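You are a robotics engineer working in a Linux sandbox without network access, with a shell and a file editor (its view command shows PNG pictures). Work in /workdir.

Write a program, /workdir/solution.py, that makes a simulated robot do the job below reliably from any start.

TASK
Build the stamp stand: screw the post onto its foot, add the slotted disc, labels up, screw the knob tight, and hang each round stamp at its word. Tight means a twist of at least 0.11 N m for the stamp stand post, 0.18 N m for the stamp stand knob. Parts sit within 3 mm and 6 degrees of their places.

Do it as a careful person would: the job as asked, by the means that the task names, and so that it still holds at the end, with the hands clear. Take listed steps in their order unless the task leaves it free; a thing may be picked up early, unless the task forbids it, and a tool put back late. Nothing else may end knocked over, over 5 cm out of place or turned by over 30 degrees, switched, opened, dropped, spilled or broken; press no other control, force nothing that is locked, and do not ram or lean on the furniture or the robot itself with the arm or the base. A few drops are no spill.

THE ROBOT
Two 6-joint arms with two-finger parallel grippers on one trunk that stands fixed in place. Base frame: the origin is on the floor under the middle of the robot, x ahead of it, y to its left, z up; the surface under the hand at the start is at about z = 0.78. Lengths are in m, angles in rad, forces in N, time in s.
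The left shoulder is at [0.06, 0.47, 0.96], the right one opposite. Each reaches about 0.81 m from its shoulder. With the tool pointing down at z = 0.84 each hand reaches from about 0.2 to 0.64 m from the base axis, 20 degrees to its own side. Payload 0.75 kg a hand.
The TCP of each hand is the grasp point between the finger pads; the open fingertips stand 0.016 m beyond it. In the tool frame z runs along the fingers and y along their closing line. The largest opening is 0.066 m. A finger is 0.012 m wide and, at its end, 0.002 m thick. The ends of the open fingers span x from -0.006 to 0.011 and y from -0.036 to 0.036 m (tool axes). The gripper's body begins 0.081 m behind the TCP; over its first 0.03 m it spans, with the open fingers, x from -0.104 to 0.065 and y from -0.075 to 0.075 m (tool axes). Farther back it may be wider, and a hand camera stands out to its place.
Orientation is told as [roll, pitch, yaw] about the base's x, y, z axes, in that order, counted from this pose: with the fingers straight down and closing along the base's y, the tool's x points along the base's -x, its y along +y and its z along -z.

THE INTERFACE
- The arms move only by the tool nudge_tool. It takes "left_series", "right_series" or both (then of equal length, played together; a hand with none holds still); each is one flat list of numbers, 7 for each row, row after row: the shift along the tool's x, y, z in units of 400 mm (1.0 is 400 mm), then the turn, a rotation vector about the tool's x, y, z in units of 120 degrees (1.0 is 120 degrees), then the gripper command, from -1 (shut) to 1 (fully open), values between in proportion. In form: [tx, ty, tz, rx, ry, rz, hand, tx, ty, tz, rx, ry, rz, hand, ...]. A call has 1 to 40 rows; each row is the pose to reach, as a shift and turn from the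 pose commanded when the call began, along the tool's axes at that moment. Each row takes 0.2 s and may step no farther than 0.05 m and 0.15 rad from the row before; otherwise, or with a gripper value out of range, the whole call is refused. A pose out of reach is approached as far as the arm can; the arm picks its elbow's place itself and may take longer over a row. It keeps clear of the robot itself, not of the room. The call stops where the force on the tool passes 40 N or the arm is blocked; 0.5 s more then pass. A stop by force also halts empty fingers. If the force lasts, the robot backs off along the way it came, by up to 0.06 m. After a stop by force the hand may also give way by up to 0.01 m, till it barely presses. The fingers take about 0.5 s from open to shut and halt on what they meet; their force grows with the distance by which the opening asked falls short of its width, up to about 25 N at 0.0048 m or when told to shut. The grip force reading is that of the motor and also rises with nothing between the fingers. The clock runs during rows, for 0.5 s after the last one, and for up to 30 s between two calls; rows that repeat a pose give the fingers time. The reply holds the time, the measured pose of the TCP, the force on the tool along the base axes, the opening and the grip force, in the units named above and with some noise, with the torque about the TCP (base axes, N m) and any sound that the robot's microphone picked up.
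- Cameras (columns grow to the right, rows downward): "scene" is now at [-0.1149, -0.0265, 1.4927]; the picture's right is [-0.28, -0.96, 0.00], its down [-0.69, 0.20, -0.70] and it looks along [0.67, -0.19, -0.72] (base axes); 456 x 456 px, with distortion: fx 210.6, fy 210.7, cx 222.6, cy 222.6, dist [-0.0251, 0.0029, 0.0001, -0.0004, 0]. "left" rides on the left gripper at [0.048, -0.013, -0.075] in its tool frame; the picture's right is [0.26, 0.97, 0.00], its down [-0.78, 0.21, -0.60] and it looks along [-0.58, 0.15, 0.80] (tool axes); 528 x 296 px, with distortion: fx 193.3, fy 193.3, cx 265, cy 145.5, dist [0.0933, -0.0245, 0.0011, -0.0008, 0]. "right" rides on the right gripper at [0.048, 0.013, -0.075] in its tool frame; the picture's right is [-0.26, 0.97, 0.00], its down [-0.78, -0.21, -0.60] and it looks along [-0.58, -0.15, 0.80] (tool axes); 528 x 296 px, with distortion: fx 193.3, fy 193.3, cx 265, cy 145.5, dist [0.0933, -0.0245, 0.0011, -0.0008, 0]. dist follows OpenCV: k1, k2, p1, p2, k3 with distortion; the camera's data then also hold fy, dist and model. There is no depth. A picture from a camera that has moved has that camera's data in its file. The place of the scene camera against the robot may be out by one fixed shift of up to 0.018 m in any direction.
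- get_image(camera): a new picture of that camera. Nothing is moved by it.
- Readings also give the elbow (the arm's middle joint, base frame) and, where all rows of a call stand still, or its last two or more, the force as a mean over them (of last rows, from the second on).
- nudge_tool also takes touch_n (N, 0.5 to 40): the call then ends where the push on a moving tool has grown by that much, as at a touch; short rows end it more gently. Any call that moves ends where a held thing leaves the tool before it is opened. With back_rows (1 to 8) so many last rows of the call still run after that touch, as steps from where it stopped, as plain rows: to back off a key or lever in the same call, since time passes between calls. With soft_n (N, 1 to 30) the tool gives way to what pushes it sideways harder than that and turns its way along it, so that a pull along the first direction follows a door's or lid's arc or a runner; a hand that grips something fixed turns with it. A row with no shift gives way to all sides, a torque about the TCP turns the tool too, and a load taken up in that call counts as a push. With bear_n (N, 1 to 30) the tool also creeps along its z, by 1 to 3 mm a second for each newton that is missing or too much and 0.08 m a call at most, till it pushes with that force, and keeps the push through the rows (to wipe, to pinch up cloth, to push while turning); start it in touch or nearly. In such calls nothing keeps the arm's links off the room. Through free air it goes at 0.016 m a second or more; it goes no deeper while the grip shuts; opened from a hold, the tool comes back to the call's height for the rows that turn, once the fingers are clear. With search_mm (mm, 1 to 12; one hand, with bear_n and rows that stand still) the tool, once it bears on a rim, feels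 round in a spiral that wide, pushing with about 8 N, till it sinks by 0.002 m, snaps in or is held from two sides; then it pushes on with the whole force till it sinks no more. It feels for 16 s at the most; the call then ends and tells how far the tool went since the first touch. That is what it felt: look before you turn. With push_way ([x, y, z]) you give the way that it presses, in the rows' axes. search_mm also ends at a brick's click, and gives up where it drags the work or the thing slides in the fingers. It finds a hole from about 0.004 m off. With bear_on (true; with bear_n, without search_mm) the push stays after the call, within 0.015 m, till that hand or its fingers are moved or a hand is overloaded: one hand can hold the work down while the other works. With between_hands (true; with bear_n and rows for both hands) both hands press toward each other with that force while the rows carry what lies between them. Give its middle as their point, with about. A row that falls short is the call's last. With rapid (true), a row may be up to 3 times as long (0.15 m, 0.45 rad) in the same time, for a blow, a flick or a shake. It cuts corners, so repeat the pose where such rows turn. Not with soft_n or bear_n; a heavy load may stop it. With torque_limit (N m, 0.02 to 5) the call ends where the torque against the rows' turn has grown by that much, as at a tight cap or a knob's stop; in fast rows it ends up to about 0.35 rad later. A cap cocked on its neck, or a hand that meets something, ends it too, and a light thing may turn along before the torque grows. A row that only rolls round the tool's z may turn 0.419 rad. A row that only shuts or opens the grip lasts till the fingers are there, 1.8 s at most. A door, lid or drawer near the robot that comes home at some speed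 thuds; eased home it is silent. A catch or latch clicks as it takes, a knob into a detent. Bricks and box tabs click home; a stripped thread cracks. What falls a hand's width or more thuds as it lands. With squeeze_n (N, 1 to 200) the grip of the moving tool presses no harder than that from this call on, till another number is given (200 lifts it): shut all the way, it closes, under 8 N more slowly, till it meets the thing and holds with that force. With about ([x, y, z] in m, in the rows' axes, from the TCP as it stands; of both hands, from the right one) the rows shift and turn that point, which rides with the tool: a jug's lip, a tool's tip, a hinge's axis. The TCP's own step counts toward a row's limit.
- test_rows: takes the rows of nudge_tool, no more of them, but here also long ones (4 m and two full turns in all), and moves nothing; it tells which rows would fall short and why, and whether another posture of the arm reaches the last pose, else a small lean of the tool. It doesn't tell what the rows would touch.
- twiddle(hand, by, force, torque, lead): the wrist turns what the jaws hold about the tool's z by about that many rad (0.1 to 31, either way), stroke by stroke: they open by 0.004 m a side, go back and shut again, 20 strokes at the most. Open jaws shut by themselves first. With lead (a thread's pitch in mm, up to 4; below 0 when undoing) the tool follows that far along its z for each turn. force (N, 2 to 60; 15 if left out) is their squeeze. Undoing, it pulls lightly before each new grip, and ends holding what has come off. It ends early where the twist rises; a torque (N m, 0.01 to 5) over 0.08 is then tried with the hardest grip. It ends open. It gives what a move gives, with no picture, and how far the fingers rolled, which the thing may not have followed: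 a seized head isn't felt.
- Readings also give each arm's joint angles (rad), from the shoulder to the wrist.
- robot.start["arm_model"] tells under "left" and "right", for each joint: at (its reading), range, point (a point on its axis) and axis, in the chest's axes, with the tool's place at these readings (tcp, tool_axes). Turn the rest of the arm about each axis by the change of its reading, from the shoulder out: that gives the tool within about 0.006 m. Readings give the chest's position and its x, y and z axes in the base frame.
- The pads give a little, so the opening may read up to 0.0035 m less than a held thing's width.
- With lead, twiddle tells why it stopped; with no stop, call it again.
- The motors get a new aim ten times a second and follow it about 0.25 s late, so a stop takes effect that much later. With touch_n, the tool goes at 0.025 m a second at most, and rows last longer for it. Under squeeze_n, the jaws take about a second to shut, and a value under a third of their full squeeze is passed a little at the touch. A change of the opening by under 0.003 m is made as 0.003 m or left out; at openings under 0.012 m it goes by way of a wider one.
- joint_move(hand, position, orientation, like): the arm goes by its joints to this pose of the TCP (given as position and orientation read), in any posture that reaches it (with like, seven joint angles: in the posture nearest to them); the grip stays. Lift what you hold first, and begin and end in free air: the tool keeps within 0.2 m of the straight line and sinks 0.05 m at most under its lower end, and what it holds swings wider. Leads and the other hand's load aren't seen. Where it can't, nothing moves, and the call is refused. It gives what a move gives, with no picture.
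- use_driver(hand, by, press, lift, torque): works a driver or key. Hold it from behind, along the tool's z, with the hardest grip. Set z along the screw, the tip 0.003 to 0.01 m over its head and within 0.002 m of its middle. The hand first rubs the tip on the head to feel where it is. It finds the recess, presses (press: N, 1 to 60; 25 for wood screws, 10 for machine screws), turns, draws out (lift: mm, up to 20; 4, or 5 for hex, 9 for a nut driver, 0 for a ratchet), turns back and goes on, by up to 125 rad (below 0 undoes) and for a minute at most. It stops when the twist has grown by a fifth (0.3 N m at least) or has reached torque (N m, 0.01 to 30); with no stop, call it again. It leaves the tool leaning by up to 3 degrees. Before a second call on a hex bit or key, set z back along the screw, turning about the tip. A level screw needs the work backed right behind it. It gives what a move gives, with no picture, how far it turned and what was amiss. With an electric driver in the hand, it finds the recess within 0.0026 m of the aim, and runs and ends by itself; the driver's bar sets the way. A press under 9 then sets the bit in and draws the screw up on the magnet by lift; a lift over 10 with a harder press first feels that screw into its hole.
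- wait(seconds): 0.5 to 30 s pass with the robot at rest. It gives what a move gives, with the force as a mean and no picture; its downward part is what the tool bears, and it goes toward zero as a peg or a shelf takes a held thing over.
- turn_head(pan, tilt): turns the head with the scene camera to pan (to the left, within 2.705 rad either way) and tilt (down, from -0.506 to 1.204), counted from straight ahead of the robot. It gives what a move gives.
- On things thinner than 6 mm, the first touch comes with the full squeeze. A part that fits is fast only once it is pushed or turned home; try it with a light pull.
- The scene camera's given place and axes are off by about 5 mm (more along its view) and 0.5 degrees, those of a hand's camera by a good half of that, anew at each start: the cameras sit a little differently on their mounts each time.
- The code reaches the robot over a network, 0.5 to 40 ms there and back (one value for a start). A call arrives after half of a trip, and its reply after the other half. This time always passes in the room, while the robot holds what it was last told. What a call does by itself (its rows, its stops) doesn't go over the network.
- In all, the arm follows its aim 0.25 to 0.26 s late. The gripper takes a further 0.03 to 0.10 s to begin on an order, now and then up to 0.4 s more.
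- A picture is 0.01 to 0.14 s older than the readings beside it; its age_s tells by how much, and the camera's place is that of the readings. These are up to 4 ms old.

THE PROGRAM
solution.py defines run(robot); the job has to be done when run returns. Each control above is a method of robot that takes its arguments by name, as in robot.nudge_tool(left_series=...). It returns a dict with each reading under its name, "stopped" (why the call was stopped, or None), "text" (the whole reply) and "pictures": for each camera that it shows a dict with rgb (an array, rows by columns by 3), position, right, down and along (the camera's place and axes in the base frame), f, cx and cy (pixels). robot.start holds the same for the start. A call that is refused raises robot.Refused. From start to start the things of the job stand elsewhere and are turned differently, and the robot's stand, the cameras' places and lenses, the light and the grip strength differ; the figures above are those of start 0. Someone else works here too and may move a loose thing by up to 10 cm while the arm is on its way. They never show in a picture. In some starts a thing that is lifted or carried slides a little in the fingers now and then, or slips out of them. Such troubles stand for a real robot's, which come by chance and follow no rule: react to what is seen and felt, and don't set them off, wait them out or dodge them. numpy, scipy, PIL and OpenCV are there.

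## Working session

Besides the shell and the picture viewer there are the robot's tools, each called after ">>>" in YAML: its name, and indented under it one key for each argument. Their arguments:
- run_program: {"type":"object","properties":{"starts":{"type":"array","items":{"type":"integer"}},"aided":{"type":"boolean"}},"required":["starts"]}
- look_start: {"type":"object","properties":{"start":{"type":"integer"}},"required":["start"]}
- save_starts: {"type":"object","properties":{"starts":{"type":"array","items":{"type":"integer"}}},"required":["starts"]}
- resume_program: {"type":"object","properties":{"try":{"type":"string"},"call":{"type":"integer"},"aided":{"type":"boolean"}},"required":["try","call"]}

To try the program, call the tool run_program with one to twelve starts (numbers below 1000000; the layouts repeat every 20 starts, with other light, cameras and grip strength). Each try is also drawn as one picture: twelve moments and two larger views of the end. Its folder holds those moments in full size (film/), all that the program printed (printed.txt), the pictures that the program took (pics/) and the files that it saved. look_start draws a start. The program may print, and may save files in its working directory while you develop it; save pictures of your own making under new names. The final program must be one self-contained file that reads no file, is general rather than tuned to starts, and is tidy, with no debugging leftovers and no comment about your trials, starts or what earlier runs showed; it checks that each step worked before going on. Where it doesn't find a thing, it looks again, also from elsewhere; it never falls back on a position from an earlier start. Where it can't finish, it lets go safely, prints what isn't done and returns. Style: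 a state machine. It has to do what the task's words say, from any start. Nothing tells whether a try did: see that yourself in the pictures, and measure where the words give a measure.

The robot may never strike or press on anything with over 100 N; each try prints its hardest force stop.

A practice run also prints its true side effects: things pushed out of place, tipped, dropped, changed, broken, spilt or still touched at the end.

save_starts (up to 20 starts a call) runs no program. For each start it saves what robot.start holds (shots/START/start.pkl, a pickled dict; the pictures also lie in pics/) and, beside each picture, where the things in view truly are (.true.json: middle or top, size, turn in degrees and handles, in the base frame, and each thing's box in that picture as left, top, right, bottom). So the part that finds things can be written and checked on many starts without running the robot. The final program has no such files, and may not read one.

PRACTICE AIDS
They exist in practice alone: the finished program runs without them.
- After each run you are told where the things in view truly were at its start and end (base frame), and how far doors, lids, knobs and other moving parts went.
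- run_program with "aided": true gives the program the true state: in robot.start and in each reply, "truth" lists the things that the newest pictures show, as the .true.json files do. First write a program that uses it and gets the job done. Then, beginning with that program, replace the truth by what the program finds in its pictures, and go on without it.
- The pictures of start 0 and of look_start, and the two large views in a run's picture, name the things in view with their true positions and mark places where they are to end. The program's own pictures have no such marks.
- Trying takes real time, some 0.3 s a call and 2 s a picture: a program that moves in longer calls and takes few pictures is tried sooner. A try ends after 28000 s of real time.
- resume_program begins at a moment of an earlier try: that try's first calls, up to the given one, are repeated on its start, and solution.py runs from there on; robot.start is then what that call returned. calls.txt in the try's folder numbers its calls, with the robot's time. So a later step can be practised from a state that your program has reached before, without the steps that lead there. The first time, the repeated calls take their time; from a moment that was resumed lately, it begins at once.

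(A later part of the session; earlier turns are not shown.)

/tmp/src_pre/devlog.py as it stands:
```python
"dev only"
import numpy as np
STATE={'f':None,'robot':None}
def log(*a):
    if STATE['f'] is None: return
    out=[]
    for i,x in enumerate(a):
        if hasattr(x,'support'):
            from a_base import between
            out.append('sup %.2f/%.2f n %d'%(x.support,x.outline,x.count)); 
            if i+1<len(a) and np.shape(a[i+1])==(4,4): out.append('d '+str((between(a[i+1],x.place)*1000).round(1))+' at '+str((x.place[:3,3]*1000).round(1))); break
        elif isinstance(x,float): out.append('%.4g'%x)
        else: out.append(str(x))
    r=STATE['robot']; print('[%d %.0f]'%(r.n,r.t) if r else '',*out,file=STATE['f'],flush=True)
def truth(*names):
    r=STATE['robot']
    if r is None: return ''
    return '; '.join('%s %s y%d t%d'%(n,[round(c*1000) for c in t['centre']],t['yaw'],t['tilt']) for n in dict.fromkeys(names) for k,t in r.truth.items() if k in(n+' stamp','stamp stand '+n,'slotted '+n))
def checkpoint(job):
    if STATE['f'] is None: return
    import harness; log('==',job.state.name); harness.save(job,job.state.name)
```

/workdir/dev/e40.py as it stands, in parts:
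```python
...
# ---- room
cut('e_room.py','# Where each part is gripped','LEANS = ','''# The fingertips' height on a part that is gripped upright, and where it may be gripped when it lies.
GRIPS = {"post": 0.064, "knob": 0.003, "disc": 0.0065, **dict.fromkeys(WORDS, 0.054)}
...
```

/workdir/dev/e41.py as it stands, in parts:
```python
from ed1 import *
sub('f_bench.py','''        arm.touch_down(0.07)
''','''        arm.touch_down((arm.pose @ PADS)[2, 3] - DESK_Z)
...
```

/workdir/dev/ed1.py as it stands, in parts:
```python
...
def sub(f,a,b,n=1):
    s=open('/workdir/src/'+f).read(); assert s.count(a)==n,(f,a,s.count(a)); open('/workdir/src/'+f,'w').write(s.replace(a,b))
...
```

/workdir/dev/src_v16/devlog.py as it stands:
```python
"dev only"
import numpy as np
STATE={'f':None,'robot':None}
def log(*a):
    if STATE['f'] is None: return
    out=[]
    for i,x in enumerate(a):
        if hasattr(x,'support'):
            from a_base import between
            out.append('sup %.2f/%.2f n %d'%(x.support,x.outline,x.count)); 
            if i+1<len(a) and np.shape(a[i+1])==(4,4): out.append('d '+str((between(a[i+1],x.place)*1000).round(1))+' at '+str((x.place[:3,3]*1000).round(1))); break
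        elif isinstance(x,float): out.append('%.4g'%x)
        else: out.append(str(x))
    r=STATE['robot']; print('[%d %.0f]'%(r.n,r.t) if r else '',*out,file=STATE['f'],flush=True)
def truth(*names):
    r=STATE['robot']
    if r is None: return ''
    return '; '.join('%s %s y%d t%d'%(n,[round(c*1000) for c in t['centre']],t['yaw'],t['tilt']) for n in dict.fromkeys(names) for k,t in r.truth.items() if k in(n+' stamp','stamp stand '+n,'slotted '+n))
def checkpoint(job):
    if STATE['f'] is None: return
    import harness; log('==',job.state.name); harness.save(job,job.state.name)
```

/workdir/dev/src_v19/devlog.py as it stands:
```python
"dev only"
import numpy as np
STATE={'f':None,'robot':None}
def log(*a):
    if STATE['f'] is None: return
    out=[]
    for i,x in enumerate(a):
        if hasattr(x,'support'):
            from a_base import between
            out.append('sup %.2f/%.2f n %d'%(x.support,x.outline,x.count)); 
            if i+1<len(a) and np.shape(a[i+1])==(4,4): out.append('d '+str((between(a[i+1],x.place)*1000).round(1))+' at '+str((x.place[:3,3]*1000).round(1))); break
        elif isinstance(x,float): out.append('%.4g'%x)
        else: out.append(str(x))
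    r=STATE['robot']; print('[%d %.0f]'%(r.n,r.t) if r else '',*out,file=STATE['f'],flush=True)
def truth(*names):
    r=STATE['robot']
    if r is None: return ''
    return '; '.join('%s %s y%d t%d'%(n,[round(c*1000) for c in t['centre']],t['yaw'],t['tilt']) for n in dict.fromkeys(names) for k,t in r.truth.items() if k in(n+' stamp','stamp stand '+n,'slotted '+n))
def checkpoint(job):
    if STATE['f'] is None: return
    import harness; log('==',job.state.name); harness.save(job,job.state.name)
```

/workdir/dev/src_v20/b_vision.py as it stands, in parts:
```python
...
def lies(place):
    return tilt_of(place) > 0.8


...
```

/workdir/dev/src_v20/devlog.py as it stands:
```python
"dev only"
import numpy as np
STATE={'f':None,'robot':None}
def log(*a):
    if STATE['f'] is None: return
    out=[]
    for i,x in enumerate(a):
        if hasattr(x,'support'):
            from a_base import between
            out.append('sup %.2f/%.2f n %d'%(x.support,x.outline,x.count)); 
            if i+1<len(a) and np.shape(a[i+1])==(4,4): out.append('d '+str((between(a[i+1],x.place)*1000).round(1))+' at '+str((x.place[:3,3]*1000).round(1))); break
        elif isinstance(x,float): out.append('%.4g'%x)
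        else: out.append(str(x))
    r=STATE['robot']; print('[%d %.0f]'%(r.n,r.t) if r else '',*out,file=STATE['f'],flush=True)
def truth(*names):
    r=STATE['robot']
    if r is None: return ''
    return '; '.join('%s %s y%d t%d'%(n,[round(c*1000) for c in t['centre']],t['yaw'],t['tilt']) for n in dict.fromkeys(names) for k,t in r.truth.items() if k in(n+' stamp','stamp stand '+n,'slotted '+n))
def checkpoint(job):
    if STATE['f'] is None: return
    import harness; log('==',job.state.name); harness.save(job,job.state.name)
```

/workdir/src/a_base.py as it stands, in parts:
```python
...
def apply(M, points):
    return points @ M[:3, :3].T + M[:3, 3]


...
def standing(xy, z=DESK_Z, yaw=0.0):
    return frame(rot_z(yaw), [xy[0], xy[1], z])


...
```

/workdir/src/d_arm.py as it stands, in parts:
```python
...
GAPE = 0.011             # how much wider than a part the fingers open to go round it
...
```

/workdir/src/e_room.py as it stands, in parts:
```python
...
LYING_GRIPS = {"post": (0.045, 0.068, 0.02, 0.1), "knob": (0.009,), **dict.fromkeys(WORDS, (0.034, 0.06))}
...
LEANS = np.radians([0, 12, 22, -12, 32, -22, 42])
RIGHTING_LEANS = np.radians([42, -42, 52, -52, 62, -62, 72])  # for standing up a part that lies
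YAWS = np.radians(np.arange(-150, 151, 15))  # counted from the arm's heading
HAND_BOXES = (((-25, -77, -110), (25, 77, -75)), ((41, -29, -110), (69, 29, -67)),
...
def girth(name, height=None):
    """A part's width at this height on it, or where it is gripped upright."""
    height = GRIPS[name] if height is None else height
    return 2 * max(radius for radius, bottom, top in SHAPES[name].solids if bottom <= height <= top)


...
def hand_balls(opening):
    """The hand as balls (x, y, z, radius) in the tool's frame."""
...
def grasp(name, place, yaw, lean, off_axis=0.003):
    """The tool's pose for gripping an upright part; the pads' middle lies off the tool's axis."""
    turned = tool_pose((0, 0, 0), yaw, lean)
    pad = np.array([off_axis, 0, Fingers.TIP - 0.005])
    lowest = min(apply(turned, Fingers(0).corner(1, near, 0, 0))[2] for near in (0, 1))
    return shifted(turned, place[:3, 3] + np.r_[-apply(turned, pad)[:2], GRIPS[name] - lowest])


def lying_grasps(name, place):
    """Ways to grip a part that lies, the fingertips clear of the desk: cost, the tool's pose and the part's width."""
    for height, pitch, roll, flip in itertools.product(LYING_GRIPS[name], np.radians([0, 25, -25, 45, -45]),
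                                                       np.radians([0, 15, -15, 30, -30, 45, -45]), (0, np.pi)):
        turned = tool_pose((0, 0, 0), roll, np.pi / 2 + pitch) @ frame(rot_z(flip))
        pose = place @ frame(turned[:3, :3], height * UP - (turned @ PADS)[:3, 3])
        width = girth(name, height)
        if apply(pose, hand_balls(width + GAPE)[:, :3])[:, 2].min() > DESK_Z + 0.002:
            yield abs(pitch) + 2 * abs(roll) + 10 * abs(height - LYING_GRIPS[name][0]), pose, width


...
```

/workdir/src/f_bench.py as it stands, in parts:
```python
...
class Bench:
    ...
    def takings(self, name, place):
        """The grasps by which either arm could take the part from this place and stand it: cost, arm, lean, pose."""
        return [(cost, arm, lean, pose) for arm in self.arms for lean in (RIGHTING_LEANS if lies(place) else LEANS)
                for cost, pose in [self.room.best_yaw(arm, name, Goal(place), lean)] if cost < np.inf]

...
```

```bash
cd /workdir/dev; cat > e43.py <<'EOF'
from ed1 import *
sub('e_room.py','''def lying_grasps(name, place):
    """Ways to grip a part that lies, the fingertips clear of the desk: cost, the tool's pose and the part's width."""
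''','''def clears_desk(pose, width):
    balls = hand_balls(width + GAPE)
    return (apply(pose, balls[:, :3])[:, 2] - 2 * balls[:, 3]).min() > DESK_Z + 0.002


def righting_leans(name):
    """The leans with which a part that lies can be gripped and then stood up."""
    return [lean for lean in np.radians([42, -42, 52, -52, 62, -62, 72])
            if clears_desk(grasp(name, standing((0, 0)), 0.0, lean), girth(name))]


def lying_grasps(name, place):
    """All ways to grip a part that lies: their cost, the tool's pose and the part's width there."""
''')
sub('e_room.py','''        width = girth(name, height)
        if apply(pose, hand_balls(width + GAPE)[:, :3])[:, 2].min() > DESK_Z + 0.002:
            yield abs(pitch) + 2 * abs(roll) + 10 * abs(height - LYING_GRIPS[name][0]), pose, width
''','''        if clears_desk(pose, girth(name, height)):
            yield abs(pitch) + 2 * abs(roll) + 10 * abs(height - LYING_GRIPS[name][0]), pose, girth(name, height)
''')
sub('e_room.py','''RIGHTING_LEANS = np.radians([42, -42, 52, -52, 62, -62, 72])  # for standing up a part that lies
''','')
sub('f_bench.py','''        return [(cost, arm, lean, pose) for arm in self.arms for lean in (RIGHTING_LEANS if lies(place) else LEANS)
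''','''        leans = righting_leans(name) if lies(place) else LEANS
        return [(cost, arm, lean, pose) for arm in self.arms for lean in leans
''')
EOF
python3 e43.py; cd ../src; python3 -c "
from g_job import *
for n in('post','knob','due'): print(n,np.degrees(righting_leans(n)).round())"; cd ../dev; (python3 m33.py 0 > m33a.txt 2>&1 & python3 m33.py 1 > m33b.txt 2>&1; wait); tail -n 1 m33a.txt m33b.txt; grep -h knob m33?.txt | cut -c1-200
```

```text
post [ 42. -42.  52. -52.  62. -62.  72.]
knob [42.]
due [ 42. -42.  52. -52.  62.  72.]
==> m33a.txt <==
[(('knob', False), 4), (('post', True), 16), (('stamp', False), 5), (('stamp', True), 35)]

==> m33b.txt <==
[(('knob', False), 4), (('post', False), 1), (('post', True), 15), (('stamp', False), 4), (('stamp', True), 36)]
start110 knob [ 0.31 -0.13] 0.117 False 3.3s [['void', 'r', 21, 0, 'up'], ['final', 'r', 21, 0, 'up'], ['credit', 'r', 21, 0, 'up'], ['audit', 'l', 21, 0, 'up']]
start112 knob [0.4  0.17] 0.374 False 5.9s [['due', 'l', 21, 0, 'up'], ['audit', 'l', 21, 0, 'up']]
start114 knob [ 0.28 -0.16] 0.150 False 8.6s [['final', 'r', 21, 0, 'up'], ['void', 'r', 21, 0, 'up'], ['credit', 'r', 21, 0, 'up'], ['audit', 'l', 21, 0, 'up']]
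start116 knob [ 0.35 -0.07] 0.129 False 1.8s [['sent', 'l', 21, 0, 'up'], ['final', 'r', 21, 0, 'up'], ['audit', 'r', 21, 0, 'up'], ['void', 'r', 21, 0, 'up'], ['credit', 'l', 21, 0, 'up']]
[(('knob', False), 4), (('post', True), 16), (('stamp', False), 5), (('stamp', True), 35)]
start111 knob [ 0.38 -0.06] 0.116 False 4.7s [['due', 'r', 21, 0, 'up'], ['final', 'r', 21, 0, 'up'], ['sent', 'r', 21, 12, 'up'], ['audit', 'l', 21, 0, 'up']]
start113 knob [ 0.4  -0.17] 0.078 False 1.0s [['due', 'r', 21, 0, 'up'], ['final', 'r', 21, 0, 'up'], ['void', 'r', 21, 0, 'up'], ['credit', 'r', 21, 12, 'up']]
start115 knob [0.36 0.23] 0.407 False 2.0s []
start117 knob [0.36 0.15] 0.331 False 4.7s [['due', 'l', 21, 0, 'up'], ['credit', 'l', 21, 0, 'up']]
[(('knob', False), 4), (('post', False), 1), (('post', True), 15), (('stamp', False), 4), (('stamp', True), 36)]
```

```bash
cd /workdir; ls; ls src dev; wc -l src/*.py; cat solution.py; ls runs | tail -15
```

```text
dev
pics
runs
shots
solution.py
src
start0
tab.py
v
dev:
D.pkl
D2.pkl
S_007_start0.pkl
S_007_start12.pkl
S_007_start14.pkl
S_007_start7.pkl
__pycache__
an1.py
build.py
built.py
cal_005_start4.pkl
cands_1.0.pkl
cands_1.15.pkl
cmp.py
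crop.py
discobs.pkl
dv.py
e1.py
e2.py
e3.py
e30.py
e31.py
e32.py
e33.py
e34.py
e35.py
e36.py
e37.py
e38.py
e39.py
e40.py
e41.py
e42.py
e43.py
ed1.py
fit0.py
fits.py
fits_014_start14.pkl
fits_014_start15.pkl
fits_014_start22.pkl
fits_014_start25.pkl
fits_014_start31.pkl
fits_014_start6.pkl
full.py
harness.py
heads.pkl
held_016_start14.pkl
held_016_start61.pkl
held_016_start64.pkl
held_016_start68.pkl
held_016_start73.pkl
held_016_start76.pkl
held_016_start77.pkl
held_016_start78.pkl
held_016_start79.pkl
held_020_start106.pkl
held_020_start107.pkl
held_020_start110.pkl
held_020_start111.pkl
held_020_start112.pkl
held_020_start113.pkl
held_020_start114.pkl
held_020_start115.pkl
held_020_start116.pkl
held_020_start117.pkl
heldfits_016_start14.pkl
heldfits_016_start61.pkl
heldfits_016_start64.pkl
heldfits_016_start68.pkl
heldfits_016_start73.pkl
heldfits_016_start76.pkl
heldfits_016_start77.pkl
heldfits_016_start78.pkl
heldfits_016_start79.pkl
hf2_016_start14.pkl
hf2_016_start61.pkl
hf2_016_start64.pkl
hf2_016_start68.pkl
hf2_016_start73.pkl
hf2_016_start76.pkl
hf2_016_start77.pkl
hf2_016_start78.pkl
hf2_016_start79.pkl
hf2_020_start106.pkl
hf2_020_start107.pkl
hf2_020_start110.pkl
hf2_020_start111.pkl
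hf2_020_start112.pkl
hf2_020_start113.pkl
hf2_020_start114.pkl
hf2_020_start115.pkl
hf2_020_start116.pkl
hf2_020_start117.pkl
inject.py
kin.py
m1.py
m10.py
m11.py
m12.py
m13.py
m14.py
m15.py
m16.py
m17.py
m18.py
m19.py
m2.py
m20.py
m21.py
m22.py
m23.py
m24.py
m25.py
m26.py
m27.py
m28.py
m29.py
m2a.new
m2a.txt
m2b.new
m2b.txt
m3.py
m30.py
m30.txt
m31.py
m32.py
m33.py
m33a.txt
m33b.txt
m4.py
m4a.txt
m4b.txt
m5.py
m6.py
m7.py
m8.py
m9.py
mont.py
names.py
re_014_start15.txt
re_014_start22.txt
re_014_start25.txt
re_014_start31.txt
re_014_start6.txt
re_015_start52.txt
replay.py
replay2.py
src_v13
src_v14
src_v15
src_v16
src_v19
src_v20
sum.py
surv
t1.py
t2.py
t3.py
t4.py
t5.py
t6.py
t7.py
t8.py
t9.py
u1.py
u10.py
u11.py
u12.py
u13.py
u14.py
u15.py
u16.py
u17.py
u18.py
u19.py
u2.py
u20.py
u21.py
u22.py
u23.py
u24.py
u25.py
u26.py
u27.py
u28.py
u29.py
u3.py
u4.py
u5.py
u6.py
u7.py
u8.py
u9.py
vis0.py

src:
__pycache__
a_base.py
b_vision.py
c_find.py
d_arm.py
devlog.py
e_room.py
f_bench.py
g_job.py
   185 src/a_base.py
   412 src/b_vision.py
   281 src/c_find.py
   263 src/d_arm.py
    21 src/devlog.py
   192 src/e_room.py
   331 src/f_bench.py
   541 src/g_job.py
  2226 total
import sys; sys.path.insert(0,'/workdir/dev')
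from harness import *
import devlog
from g_job import *
def run(robot):
    robot=Rec(robot); devlog.STATE.update(f=open('dev.txt','w'),robot=robot)
    job=Job(robot)
    try: job.run()
    except Exception: print(traceback.format_exc()[-600:])
019_start106
019_start107
019_start108
019_start109
019_start110
020_start106
020_start107
020_start110
020_start111
020_start112
020_start113
020_start114
020_start115
020_start116
020_start117
```

```bash
cd /workdir; cat src/a_base.py src/b_vision.py
```

```text
"""Builds the stamp stand: post on the foot, slotted disc, knob, and ten stamps at their words.

The parts are found by colour and located by fitting their outlines to the hand cameras'
pictures. The same fits calibrate both arms. A state machine (class Job) does the steps.
"""
import collections
import copy
import enum
import functools
import itertools

import cv2
import numpy as np
from scipy.optimize import linear_sum_assignment

from devlog import log, truth, checkpoint  # BUILD

DESK_Z = 0.78
UP = np.array([0.0, 0.0, 1.0])


# ---------------------------------------------------------------- rigid motions

def rot(vector):
    """Rotation matrix of a rotation vector."""
    return cv2.Rodrigues(np.asarray(vector, float))[0]


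def rot_y(angle):
    return rot([0, angle, 0])


def rot_z(angle):
    return rot([0, 0, angle])


def rotvec(R):
    """Rotation vector of a rotation matrix."""
    v = np.array([R[2, 1] - R[1, 2], R[0, 2] - R[2, 0], R[1, 0] - R[0, 1]]) / 2
    return v if np.trace(R) > 2.9999 else cv2.Rodrigues(np.ascontiguousarray(R))[0].ravel()


def frame(R=None, p=(0, 0, 0)):
    M = np.eye(4)
    if R is not None:
        M[:3, :3] = R
    M[:3, 3] = p
    return M


def inverse(M):
    return frame(M[:3, :3].T, -M[:3, :3].T @ M[:3, 3])


def apply(M, points):
    return points @ M[:3, :3].T + M[:3, 3]


def nudge(x):
    """Frame of a shift x[:3] and a turn x[3:]."""
    return frame(rot(x[3:]), x[:3])


def between(A, B):
    """Shift and turn from frame A to frame B, along A's axes."""
    D = inverse(A) @ B
    return np.r_[D[:3, 3], rotvec(D[:3, :3])]


def shifted(M, by):
    return frame(M[:3, :3], M[:3, 3] + by)


def at_height(M, z):
    return frame(M[:3, :3], [M[0, 3], M[1, 3], z])


def unit(v):
    return v / (np.linalg.norm(v, axis=-1, keepdims=True) + 1e-12)


def wrap(angle):
    return (angle + np.pi) % (2 * np.pi) - np.pi


def turn_onto(a, b):
    """The least rotation that takes the direction a to the direction b."""
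    axis = np.cross(a, b)
    return rot(unit(axis) * np.arctan2(np.linalg.norm(axis), a @ b))


def tilt_of(M):
    return np.arccos(np.clip(M[2, 2], -1, 1))


def yaw_of(M):
    return np.arctan2(M[1, 0], M[0, 0])


def apart(A, B):
    """Level distance between two frames."""
    return np.linalg.norm(A[:2, 3] - B[:2, 3])


def standing(xy, z=DESK_Z, yaw=0.0):
    return frame(rot_z(yaw), [xy[0], xy[1], z])


def tool_pose(p, yaw, lean=0.0):
    """Fingers down, the hand's camera looking toward yaw, the fingertips leaning that way."""
    return frame(rot_z(yaw) @ rot_y(np.pi - lean), p)


def blend(A, B, share):
    return A @ nudge(between(A, B) * share)


# ---------------------------------------------------------------- arm geometry

class Linkage:
    """Waist, shoulder, elbow, forearm roll, wrist pitch and wrist roll of one arm."""
    UPPER_ARM = np.array([0.05955, 0.0, 0.3])
    FOREARM = 0.3
    HAND = 0.2
    AXES = (2, 1, 1, 2, 1, 2)
    LOW = np.array([-3.0, -1.7, 0.16, -2.9, 0.15, -2.95])
    HIGH = np.array([3.0, 1.17, 3.0, 2.9, 2.14, 2.95])

    def __init__(self, shoulder):
        self.base = frame(None, shoulder)

    def chain(self, q):
        """The tool's frame, and each joint's axis and a point on it."""
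        links = (0 * UP, self.UPPER_ARM, self.FOREARM * UP, 0 * UP, 0 * UP, self.HAND * UP)
        R, p, axes, points = self.base[:3, :3], self.base[:3, 3], [], []
        for angle, axis, link in zip(q, self.AXES, links):
            axes.append(R[:, axis])
            points.append(p)
            R = R @ (rot_y(angle) if axis == 1 else rot_z(angle))
            p = p + R @ link
        return frame(R, p), np.array(axes), np.array(points)

    def pose(self, q):
        return self.chain(q)[0]

    def angles(self, M):
        """Joint angles for a tool frame, the elbow up; the arm is stretched if that is too far."""
        M = inverse(self.base) @ M
        w = M[:3, 3] - self.HAND * M[:3, 2]
        upper, bend = np.linalg.norm(self.UPPER_ARM), np.arctan2(*self.UPPER_ARM[::2])
        cos = (w @ w - upper ** 2 - self.FOREARM ** 2) / (2 * upper * self.FOREARM)
        elbow = np.arccos(np.clip(cos, -1, 1))
        shoulder = np.arctan2(np.hypot(w[0], w[1]), w[2]) - np.arctan2(
            self.FOREARM * np.sin(elbow), upper + self.FOREARM * np.cos(elbow))
        waist = np.arctan2(w[1], w[0])
        W = (rot_z(waist) @ rot_y(shoulder + elbow)).T @ M[:3, :3]
        return np.array([waist, shoulder - bend, elbow + bend, np.arctan2(W[1, 2], W[0, 2]),
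                         np.arccos(np.clip(W[2, 2], -1, 1)), np.arctan2(W[2, 1], -W[2, 0])])

    def within_limits(self, q):
        return bool(np.all(q > self.LOW) and np.all(q < self.HIGH))

    def overreach(self, M, reach):
        """The level shift toward the shoulder that brings the wrist within this reach."""
        wrist = M[:3, 3] - self.HAND * M[:3, 2] - self.base[:3, 3]
        level = np.linalg.norm(wrist[:2])
        excess = level - np.sqrt(max(reach ** 2 - wrist[2] ** 2, 0))
        return -max(excess, 0) * np.r_[wrist[:2] / level, 0]

    def gravity(self, q):
        """The torque of the arm's own weight on each joint."""
        tool, axes, points = self.chain(q)
        masses = ((0.8, (points[1] + points[2]) / 2, 2), (0.8, (points[2] + points[4]) / 2, 4),
                  (0.75, apply(tool, np.array([-0.01, 0, -0.11])), 6))
        return sum((np.cross(middle - points, -9.81 * mass * UP) * axes).sum(1) * (np.arange(6) < borne_by)
                   for mass, middle, borne_by in masses)

    def heading(self, p):
        return np.arctan2(p[1] - self.base[1, 3], p[0] - self.base[0, 3])


def read_pose(reply, side):
    roll, pitch, yaw = reply[side + "_orientation"]
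    R = rot_z(yaw) @ rot_y(pitch) @ rot([roll, 0, 0]) @ rot_y(np.pi)
    return frame(R, reply[side + "_position"])
from a_base import *  # BUILD
# ---------------------------------------------------------------- pictures

WOOD = np.array([0.92, 0.69, 0.45])
# Ranges of hue (degrees), saturation and brightness of each material, in light that shows the desk as WOOD.
PAINTS = {
    "void": [((-14, 11), (0.28, 2), (0.3, 9))],
    "rush": [((13, 28), (0.3, 2), (1.12, 9)), ((14, 33), (0.58, 2), (1.02, 9)), ((16, 30), (0.72, 2), (0.5, 9))],
    "due": [((43, 62), (0.4, 2), (0.3, 9)), ((38, 68), (0.62, 2), (0.6, 9))],
    "posted": [((95, 160), (0.15, 2), (0.2, 9))],
    "sent": [((165, 197), (0.25, 2), (0.2, 9))],
    "copy": [((210, 238), (0.3, 2), (0.2, 9))],
    "audit": [((248, 292), (0.22, 2), (0.2, 9))],
    "draft": [((305, 348), (0.14, 0.6), (0.7, 9)), ((300, 352), (0.14, 0.4), (1.05, 9))],
    "final": [(None, (-1, 0.2), (1.02, 9))],
    "credit": [(None, (-1, 0.27), (-1, 0.98))],
    "black": [(None, (-1, 0.27), (-1, 0.85))],
    "steel": [(None, (-1, 0.27), (0.3, 9))],
    "plate": [(None, (-1, 0.18), (0.65, 9))],
    "finger": [(None, (-1, 2), (-1, 0.42))],
}
WORDS = tuple(PAINTS)[:10]


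def window(x, limits, soft):
    return np.clip(np.minimum(x - limits[0], limits[1] - x) / soft + 0.5, 0, 1)


def within(hsv, hues, saturations, values):
    """How well each pixel keeps within these ranges, from 0 to 1."""
    like = window(hsv[1], saturations, 0.12) * window(hsv[2], values, 0.2)
    if hues:
        middle, half = (hues[0] + hues[1]) / 2, (hues[1] - hues[0]) / 2
        like *= window((hsv[0] - middle + 180) % 360 - 180, (-half, half), half / 2)
    return like.astype(np.float32)


class View:
    """One picture of a hand's camera, with the arm's state when it was taken."""

    def __init__(self, picture, arm):
        self.arm, self.angles, self.opening, self.held = arm, arm.angles.copy(), arm.opening, arm.held
        self.rgb = picture["rgb"]  # BUILD
        self.shape = picture["rgb"].shape[:2]
        self.focal = np.array([picture["f"], picture.get("fy", picture["f"])])
        self.centre = np.array([picture["cx"], picture["cy"]])
        self.lens = np.array(picture.get("dist", np.zeros(5)), float)
        self.paint, self.paint_map = None, None
        self.mask_fingers()
        self.balance(picture["rgb"].astype(np.float32))

    @property
    def camera(self):
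        return self.arm.pose_at(self.angles) @ self.arm.mount

    def pixels(self, points):
        """Where points given in the camera's frame show in the picture."""
        depth = np.maximum(points[..., 2], 1e-3)
        x, y = points[..., 0] / depth, points[..., 1] / depth
        k1, k2, p1, p2, k3 = self.lens
        r2 = np.minimum(x * x + y * y, 3.5)
        gain = 1 + r2 * (k1 + r2 * (k2 + r2 * k3))
        bent = (x * gain + 2 * p1 * x * y + p2 * (r2 + 2 * x * x),
                y * gain + 2 * p2 * x * y + p1 * (r2 + 2 * y * y))
        return np.clip(np.stack(bent, -1), -9, 9) * self.focal + self.centre

    def project(self, points):
        return self.pixels(apply(inverse(self.camera), points))

    @staticmethod
    def sample(image, uv, method=cv2.INTER_LINEAR):
        grid = uv.reshape(-1, uv.shape[-2], 2).astype(np.float32)
        values = cv2.remap(image, grid, None, method, borderMode=cv2.BORDER_CONSTANT)
        return values.reshape(uv.shape[:-1] + image.shape[2:])

    def inside(self):
        return np.pad(np.ones(np.array(self.shape) - 4, np.float32), 2)

    def mask_fingers(self):
        """self.clear is 1 where the picture shows the room and not the hand."""
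        self.clear = self.inside()
        self.clear[int(0.8 * self.shape[0]):] = 0
        for corners in Fingers(self.opening).blocks():
            self.hide(apply(inverse(self.arm.mount), corners))

    def hide(self, points):
        """Masks the convex body with these points, given in the camera's frame."""
        hull = cv2.convexHull(np.round(self.pixels(points)).astype(np.int32))
        cv2.fillConvexPoly(self.clear, hull, 0)
        cv2.polylines(self.clear, [hull], True, 0, 5)

    def without(self, parts, above=0.0):
        """A copy in which those cylinders of these parts (name: place) are masked that reach above this height."""
        view, to_camera = copy.copy(self), inverse(self.camera)
        view.clear = self.clear.copy()
        for name, place in parts.items():
            for points in hoops(name, 0.008):
                seen = apply(to_camera @ place, points)
                seen = seen[np.hypot(seen[:, 0], seen[:, 1]) < 2.2 * seen[:, 2]]
                if len(seen) and apply(place, points)[:, 2].max() > above:
                    view.hide(seen)
        return view

    def balance(self, rgb):
        """Takes the colour of the light from the desk's wood, or from the last picture of it."""
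        hue, saturation, value = cv2.split(cv2.cvtColor(rgb, cv2.COLOR_RGB2HSV))
        wooden = (abs(hue - 31) < 9) & (saturation > 0.35) & (value > 60) & (self.clear > 0)
        if wooden.sum() > 4000 or self.arm.light is None and wooden.any():
            self.arm.light = np.median(rgb[wooden], axis=0) / WOOD
        light = self.arm.light if self.arm.light is not None else np.full(3, 200.0)
        self.colours = cv2.GaussianBlur(rgb / light.astype(np.float32), (0, 0), 0.6)

    def likeness(self, paint):
        """How much each pixel looks like the material, from 0 to 1."""
        if paint != self.paint:
            hsv = cv2.split(cv2.cvtColor(self.colours, cv2.COLOR_RGB2HSV))
            self.paint, self.paint_map = paint, np.max([within(hsv, *ranges) for ranges in PAINTS[paint]], axis=0)
        return self.paint_map


# ---------------------------------------------------------------- shapes

class Edges:
    """Points on a shape's edges, each with the edge's way, the way into the part and its paint."""

    def __init__(self):
        self.rows, self.paints = [], []

    def add(self, points, along, inward, paint=None, keep=slice(None)):
        rows = np.hstack(np.broadcast_arrays(points, along, inward))[keep]
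        self.rows.append(rows)
        self.paints += [paint or ""] * len(rows)

    def line(self, a, b, count, inward, paint=None):
        a, b = np.asarray(a, float), np.asarray(b, float)
        shares = (np.arange(count)[:, None] + 0.5) / count
        self.add(a + (b - a) * shares, unit(b - a), np.asarray(inward, float), paint)

    def arrays(self):
        rows = np.vstack(self.rows)
        return rows[:, :3], rows[:, 3:6], rows[:, 6:], np.array(self.paints)


def spokes(angles):
    """Radial and tangential directions at these angles."""
    cos, sin = np.cos(angles), np.sin(angles)
    return np.stack([cos, sin, 0 * cos], -1), np.stack([-sin, cos, 0 * cos], -1)


def seen_past(points, eye, radius, bottom, top):
    """True where the line of sight misses an upright cylinder about the origin."""
    ray = eye - points
    rise = np.where(abs(ray[:, 2]) < 1e-9, 1e-9, ray[:, 2])
    a, b = (bottom - points[:, 2]) / rise, (top - points[:, 2]) / rise
    first, last = np.clip(np.minimum(a, b), 0, 1), np.clip(np.maximum(a, b), 0, 1)
    nearest = -(points[:, :2] * ray[:, :2]).sum(1) / ((ray[:, :2] ** 2).sum(1) + 1e-12)
    passing = points[:, :2] + np.clip(nearest, first, last)[:, None] * ray[:, :2]
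    return (last <= first) | (np.linalg.norm(passing, axis=1) > radius)


class Turned:
    """A stack of cylinders: radius, bottom, top, edge rounding (mm), paint, outlines that show."""

    def __init__(self, *pieces):
        self.pieces = [(*(np.array(piece[:4]) / 1000), *piece[4:]) for piece in pieces]
        self.radius = max(piece[0] for piece in self.pieces)
        self.height = max(piece[2] for piece in self.pieces)
        self.solids = [piece[:3] for piece in self.pieces]

    def edges(self, eye):
        found = Edges()
        distance, bearing = np.hypot(eye[0], eye[1]), np.arctan2(eye[1], eye[0])
        for piece in self.pieces:
            radius, bottom, top, rounding, paint, outlines = piece
            own = Edges()
            count = int(np.clip(radius * 2600, 12, 90))
            out, along = spokes(np.arange(count) * 2 * np.pi / count)
            facing = out @ eye > radius
            for name, z, end in (("top", top, 1), ("bottom", bottom, -1)):
                core = out * (radius - rounding) + UP * (z - end * rounding)
                normal = unit(np.cross(along, eye - core))
                normal *= np.sign((normal * (out + end * UP)).sum(1))[:, None]
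                shows = facing != (end * (eye[2] - z) > 0)
                own.add(core + rounding * normal, along, -normal, paint, shows & (name in outlines))
            if "side" in outlines and distance > 1.5 * radius:
                for out in spokes(bearing + np.arccos(radius / distance) * np.array([-1, 1]))[0]:
                    own.line(out * radius + UP * (bottom + rounding), out * radius + UP * (top - rounding),
                             int(np.clip((top - bottom) * 300, 2, 16)), -out, paint)
            points, along, inward, _ = own.arrays()
            shows = np.ones(len(points), bool)
            for other in self.pieces:
                if other is not piece:
                    shows &= seen_past(points, eye, other[0] + 0.0004, other[1] + 0.0004, other[2] - 0.0004)
            found.add(points, along, inward, paint, shows)
        return found.arrays()


class Disc:
    """The slotted disc; its x axis runs along a label and that label's slot."""
    radius, height = 0.084, 0.02
    PLATE, LIP, HUB = 0.0042, 0.0056, 0.013
    LABEL = (0.02415, 0.0561, 0.00595)
    SLOT = (0.06205, 0.077, 0.00555)
    solids = [(radius, 0.0, LIP), (HUB, 0.0, height)]

    def edges(self, eye):
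        found = Edges()
        (near, far, wide), (end, mouth, half) = self.LABEL, self.SLOT
        level = UP * self.PLATE
        for k in range(10):
            x, y = spokes(k * np.pi / 5)
            for side in (-1, 1):
                found.line(level + (near + 0.002) * x + side * wide * y,
                           level + (far - 0.002) * x + side * wide * y, 4, side * y, "plate")
                slant = (side * eye @ y - half) / eye[2]
                if slant > -0.15:
                    edge = level * (slant > 0) + side * half * y
                    found.line(edge + (end + 0.002) * x, edge + mouth * x, 5, side * y, "plate")
            found.line(level + far * x - 0.004 * y, level + far * x + 0.004 * y, 2, x, "plate")
            found.line(level + near * x - 0.004 * y, level + near * x + 0.004 * y, 2, -x)
            if eye @ x < end:
                found.line(level + end * x - 0.0035 * y, level + end * x + 0.0035 * y, 2, -x, "plate")
            out, along = spokes((k + 0.5) * np.pi / 5 + np.array([-0.15, -0.07, 0.07, 0.15]))
            found.add(out * self.radius + UP * self.LIP, along, -out, "plate", out @ eye < 0.07)
        points, along, inward, paints = found.arrays()
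        shows = seen_past(points, eye, 0.016, 0, 0.04)
        return points[shows], along[shows], inward[shows], paints[shows]


class Fingers:
    """The two fingers, in the tool's frame."""
    TIP = 0.016

    def __init__(self, opening):
        self.half = opening / 2

    def corner(self, side, near, outer, back):
        x = 0.0083 + 0.2 * back if near else -0.0015 - 0.357 * back
        y = 0.002 + 0.438 * back if outer else 0.099 * back
        return np.array([x, side * (self.half + y), self.TIP - back])

    def blocks(self):
        return [np.array([self.corner(side, near, outer, back) for near in (0, 1) for outer in (0, 1)
                          for back in (0, 0.02, 0.04, 0.055, 0.068)]) for side in (-1, 1)]

    def edges(self, eye):
        found = Edges()
        for side in (-1, 1):
            found.line(self.corner(side, 1, 1, 0.003), self.corner(side, 1, 1, 0.036), 12, [-1, 0, 0], "finger")
            if side * eye[1] < self.half - 0.005:
                found.line(self.corner(side, 0, 0, 0.003), self.corner(side, 0, 0, 0.036), 12, [0, side, 0], "finger")
                a, b = self.corner(side, 0, 0, 0), self.corner(side, 1, 0, 0)
                found.line(0.85 * a + 0.15 * b, 0.15 * a + 0.85 * b, 6, [0, side, 0], "finger")
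        return found.arrays()


def stamp_head(word):
    return 10.6, 51, 69.4, 0.7, word, "top side bottom"


STAMP_BODY = (13.5, 1.4, 16.4, 0.6, None, "top side bottom"), (4.2, 16.4, 51, 0, None, "side")
SHAPES = {word: Turned(*STAMP_BODY, stamp_head(word)) for word in WORDS}
HEADS = {word: Turned(stamp_head(word)) for word in WORDS}  # what shows of a stamp that hangs
SHAPES["foot"] = Turned((55.6, 0, 13.8, 2.8, "black", "top side bottom"), (14.8, 13.8, 22.5, 0.3, None, "top"),
                        (3.6, 22.5, 34.3, 0.7, None, "top side"))
SHAPES["post"] = Turned((9.9, 0, 84, 0.3, None, "top side bottom"), (3.9, 84, 116, 2.3, "steel", "top side"))
SHAPES["knob"] = Turned((15, 0, 18, 1, "black", "top side bottom"))
SHAPES["disc"] = Disc()


def called(name):
    return f"the {name} stamp" if name in WORDS else f"the {name}"


def lies(place):
    return tilt_of(place) > 0.8


def hangs(name, place):
    return name in WORDS and not lies(place) and place[2, 3] > DESK_Z + 0.04


def footprint(name, place):
    """The middle and the radius of the circle that a part covers on the desk."""
    half = place[:2, 2] * SHAPES[name].height / 2
    return place[:2, 3] + half, SHAPES[name].radius + np.linalg.norm(half)


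def hoops(name, spacing=1.0):
    """Points on rings round each cylinder of a part."""
    out = spokes(np.arange(16) * np.pi / 8)[0]
    return [np.vstack([radius * out + z * UP for z in np.linspace(bottom, top, int((top - bottom) / spacing) + 2)])
            for radius, bottom, top in SHAPES[name].solids]


def top_of(name, place):
    return apply(place, np.vstack(hoops(name)))[:, 2].max()


# ---------------------------------------------------------------- fitting a shape to a picture

class Sight:
    """A shape fitted to one picture: its frame in the camera's, and how well that is known.

    outline is the share of its edges that the picture bears out; support also asks for their paint."""

    def __init__(self, view, shape, guess, spread, reach=6):
        """guess is the shape's frame in the camera's, spread its uncertainty along its own axes,
        and reach how many pixels it may be off."""
        self.view, self.shape, self.pose = view, shape, guess
        self.count, self.outline, self.support = 0, 0.0, 0.0
        self.weight, self.pull = np.zeros((6, 6)), np.zeros(6)
        self.mask = view.inside() if isinstance(shape, Fingers) else view.clear
        prior = np.diag(1 / np.asarray(spread, float) ** 2)
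        if not self.trace():
            return
        residual = self.normals @ self.best_shift(reach)
        self.measure(self.uv + residual[:, None] * self.normals, np.ones(len(residual)), 3.0)
        self.improve(guess, prior)
        for span in (3.0, 2.0, 1.5):
            if not self.trace():
                return
            targets, clearness, painted = self.match(span)
            strength = clearness * (1 + painted) / 2
            for tolerance in (span / 2, span / 3, span / 4):
                self.measure(targets, strength, tolerance)
                self.improve(guess, prior)
        self.measure(targets, strength, 0.4)
        hits = abs(self.misses) < 0.8
        self.hits = strength * hits  # BUILD
        self.count, self.outline, self.support = len(hits), np.mean(clearness * hits), np.mean(strength * hits)

    @property
    def place(self):
        return self.view.camera @ self.pose

    @property
    def merit(self):
        return (self.outline + self.support) / 2

    @property
    def convincing(self):
        return self.merit > 0.475

    def trace(self):
        """Projects the edges that show; the normals point into the part."""
        points, along, inward, paints = self.shape.edges(inverse(self.pose)[:3, 3])
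        if len(points) < 8:
            return False
        uv, ahead, within = (self.view.pixels(apply(self.pose, points + step * 1e-4)) for step in (0, along, inward))
        normals = unit((ahead - uv)[:, ::-1] * [1, -1])
        normals *= np.where(((within - uv) * normals).sum(1) < 0, -1, 1)[:, None]
        shows = (self.view.sample(self.mask, uv) > 0.99) & (apply(self.pose, points)[:, 2] > 0.02)
        self.points, self.uv, self.normals, self.paints = points[shows], uv[shows], normals[shows], paints[shows]
        self.shown = shows.mean()
        return shows.sum() >= 8

    def paint_share(self, uv):
        """How well the colour just inside each place uv[point, trial] suits its edge."""
        share = np.ones(uv.shape[:2], np.float32)
        for paint in set(self.paints) - {""}:
            rows = self.paints == paint
            inner = uv[rows] + 2.0 * self.normals[rows, None]
            share[rows] = self.view.sample(self.view.likeness(paint), inner)
        return share

    def contrast(self, uv, gap, method=cv2.INTER_LINEAR):
        across = gap * self.normals[:, None]
        a, b = (self.view.sample(self.view.colours, uv + side * across, method) for side in (-1, 1))
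        return a - b

    def best_shift(self, reach):
        steps = np.arange(-int(reach), int(reach) + 1.0)
        shifts = np.stack(np.meshgrid(steps, steps), -1).reshape(-1, 2)
        uv = self.uv[:, None] + shifts
        strength = np.sqrt(np.minimum(np.linalg.norm(self.contrast(uv, 1.0), axis=2), 0.4))
        score = (strength * (0.3 + self.paint_share(uv))).mean(0)
        return shifts[np.argmax(score * (1 - 0.1 * (shifts ** 2).sum(1) / reach ** 2))]

    def match(self, span):
        """The nearest edge across each point, how clear it is, and how well its paint suits."""
        steps = np.arange(-span - 0.5, span + 0.51, 0.5)
        uv = self.uv[:, None] + steps[:, None] * self.normals[:, None]
        along = (self.normals[:, ::-1] * [1, -1])[:, None]
        change = sum(self.contrast(uv + side * along, 0.5, cv2.INTER_CUBIC) for side in (-0.8, 0, 0.8)) / 3
        change = np.linalg.norm(change, axis=2)
        before, peak, after = change[:, :-2], change[:, 1:-1], change[:, 2:]
        offsets = steps[1:-1] + 0.25 * np.clip((before - after) / np.minimum(before - 2 * peak + after, -1e-9), -2, 2)
        share = self.paint_share(uv[:, 1:-1])
        score = np.sqrt(peak) * (0.3 + share) * np.exp(-(offsets / span) ** 2)
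        score *= (peak >= before) & (peak > after) & (peak > 0.015)
        best = (np.arange(len(score)), score.argmax(1))
        clearness = (score[best] > 0) * np.minimum(peak[best] / 0.05, 1)
        return self.uv + offsets[best][:, None] * self.normals, clearness, share[best]

    def measure(self, targets, strength, tolerance):
        """The misfit's curvature and slope; blur may move all edges in or out alike."""
        seen = apply(self.pose, self.points)
        uv = self.view.pixels(seen)
        self.misses = ((uv - targets) * self.normals).sum(1)
        slope = np.stack([((self.view.pixels(seen + 1e-5 * axis) - uv) * self.normals).sum(1) / 1e-5
                          for axis in self.pose[:3, :3].T], 1)
        J = np.hstack([slope, np.cross(self.points, slope), np.ones((len(uv), 1))])
        w = strength / (tolerance ** 2 + self.misses ** 2)
        H, g = J.T @ (J * w[:, None]), J.T @ (w * self.misses)
        blur = H[:6, 6] / (H[6, 6] + 1 / 0.2 ** 2)
        self.weight, self.pull = H[:6, :6] - np.outer(blur, H[6, :6]), g[:6] - blur * g[6]

    def improve(self, guess, prior):
        step = np.linalg.solve(self.weight + prior, self.pull + prior @ between(guess, self.pose))
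        self.pose = self.pose @ nudge(-step)
        self.pull = self.pull - self.weight @ step
```

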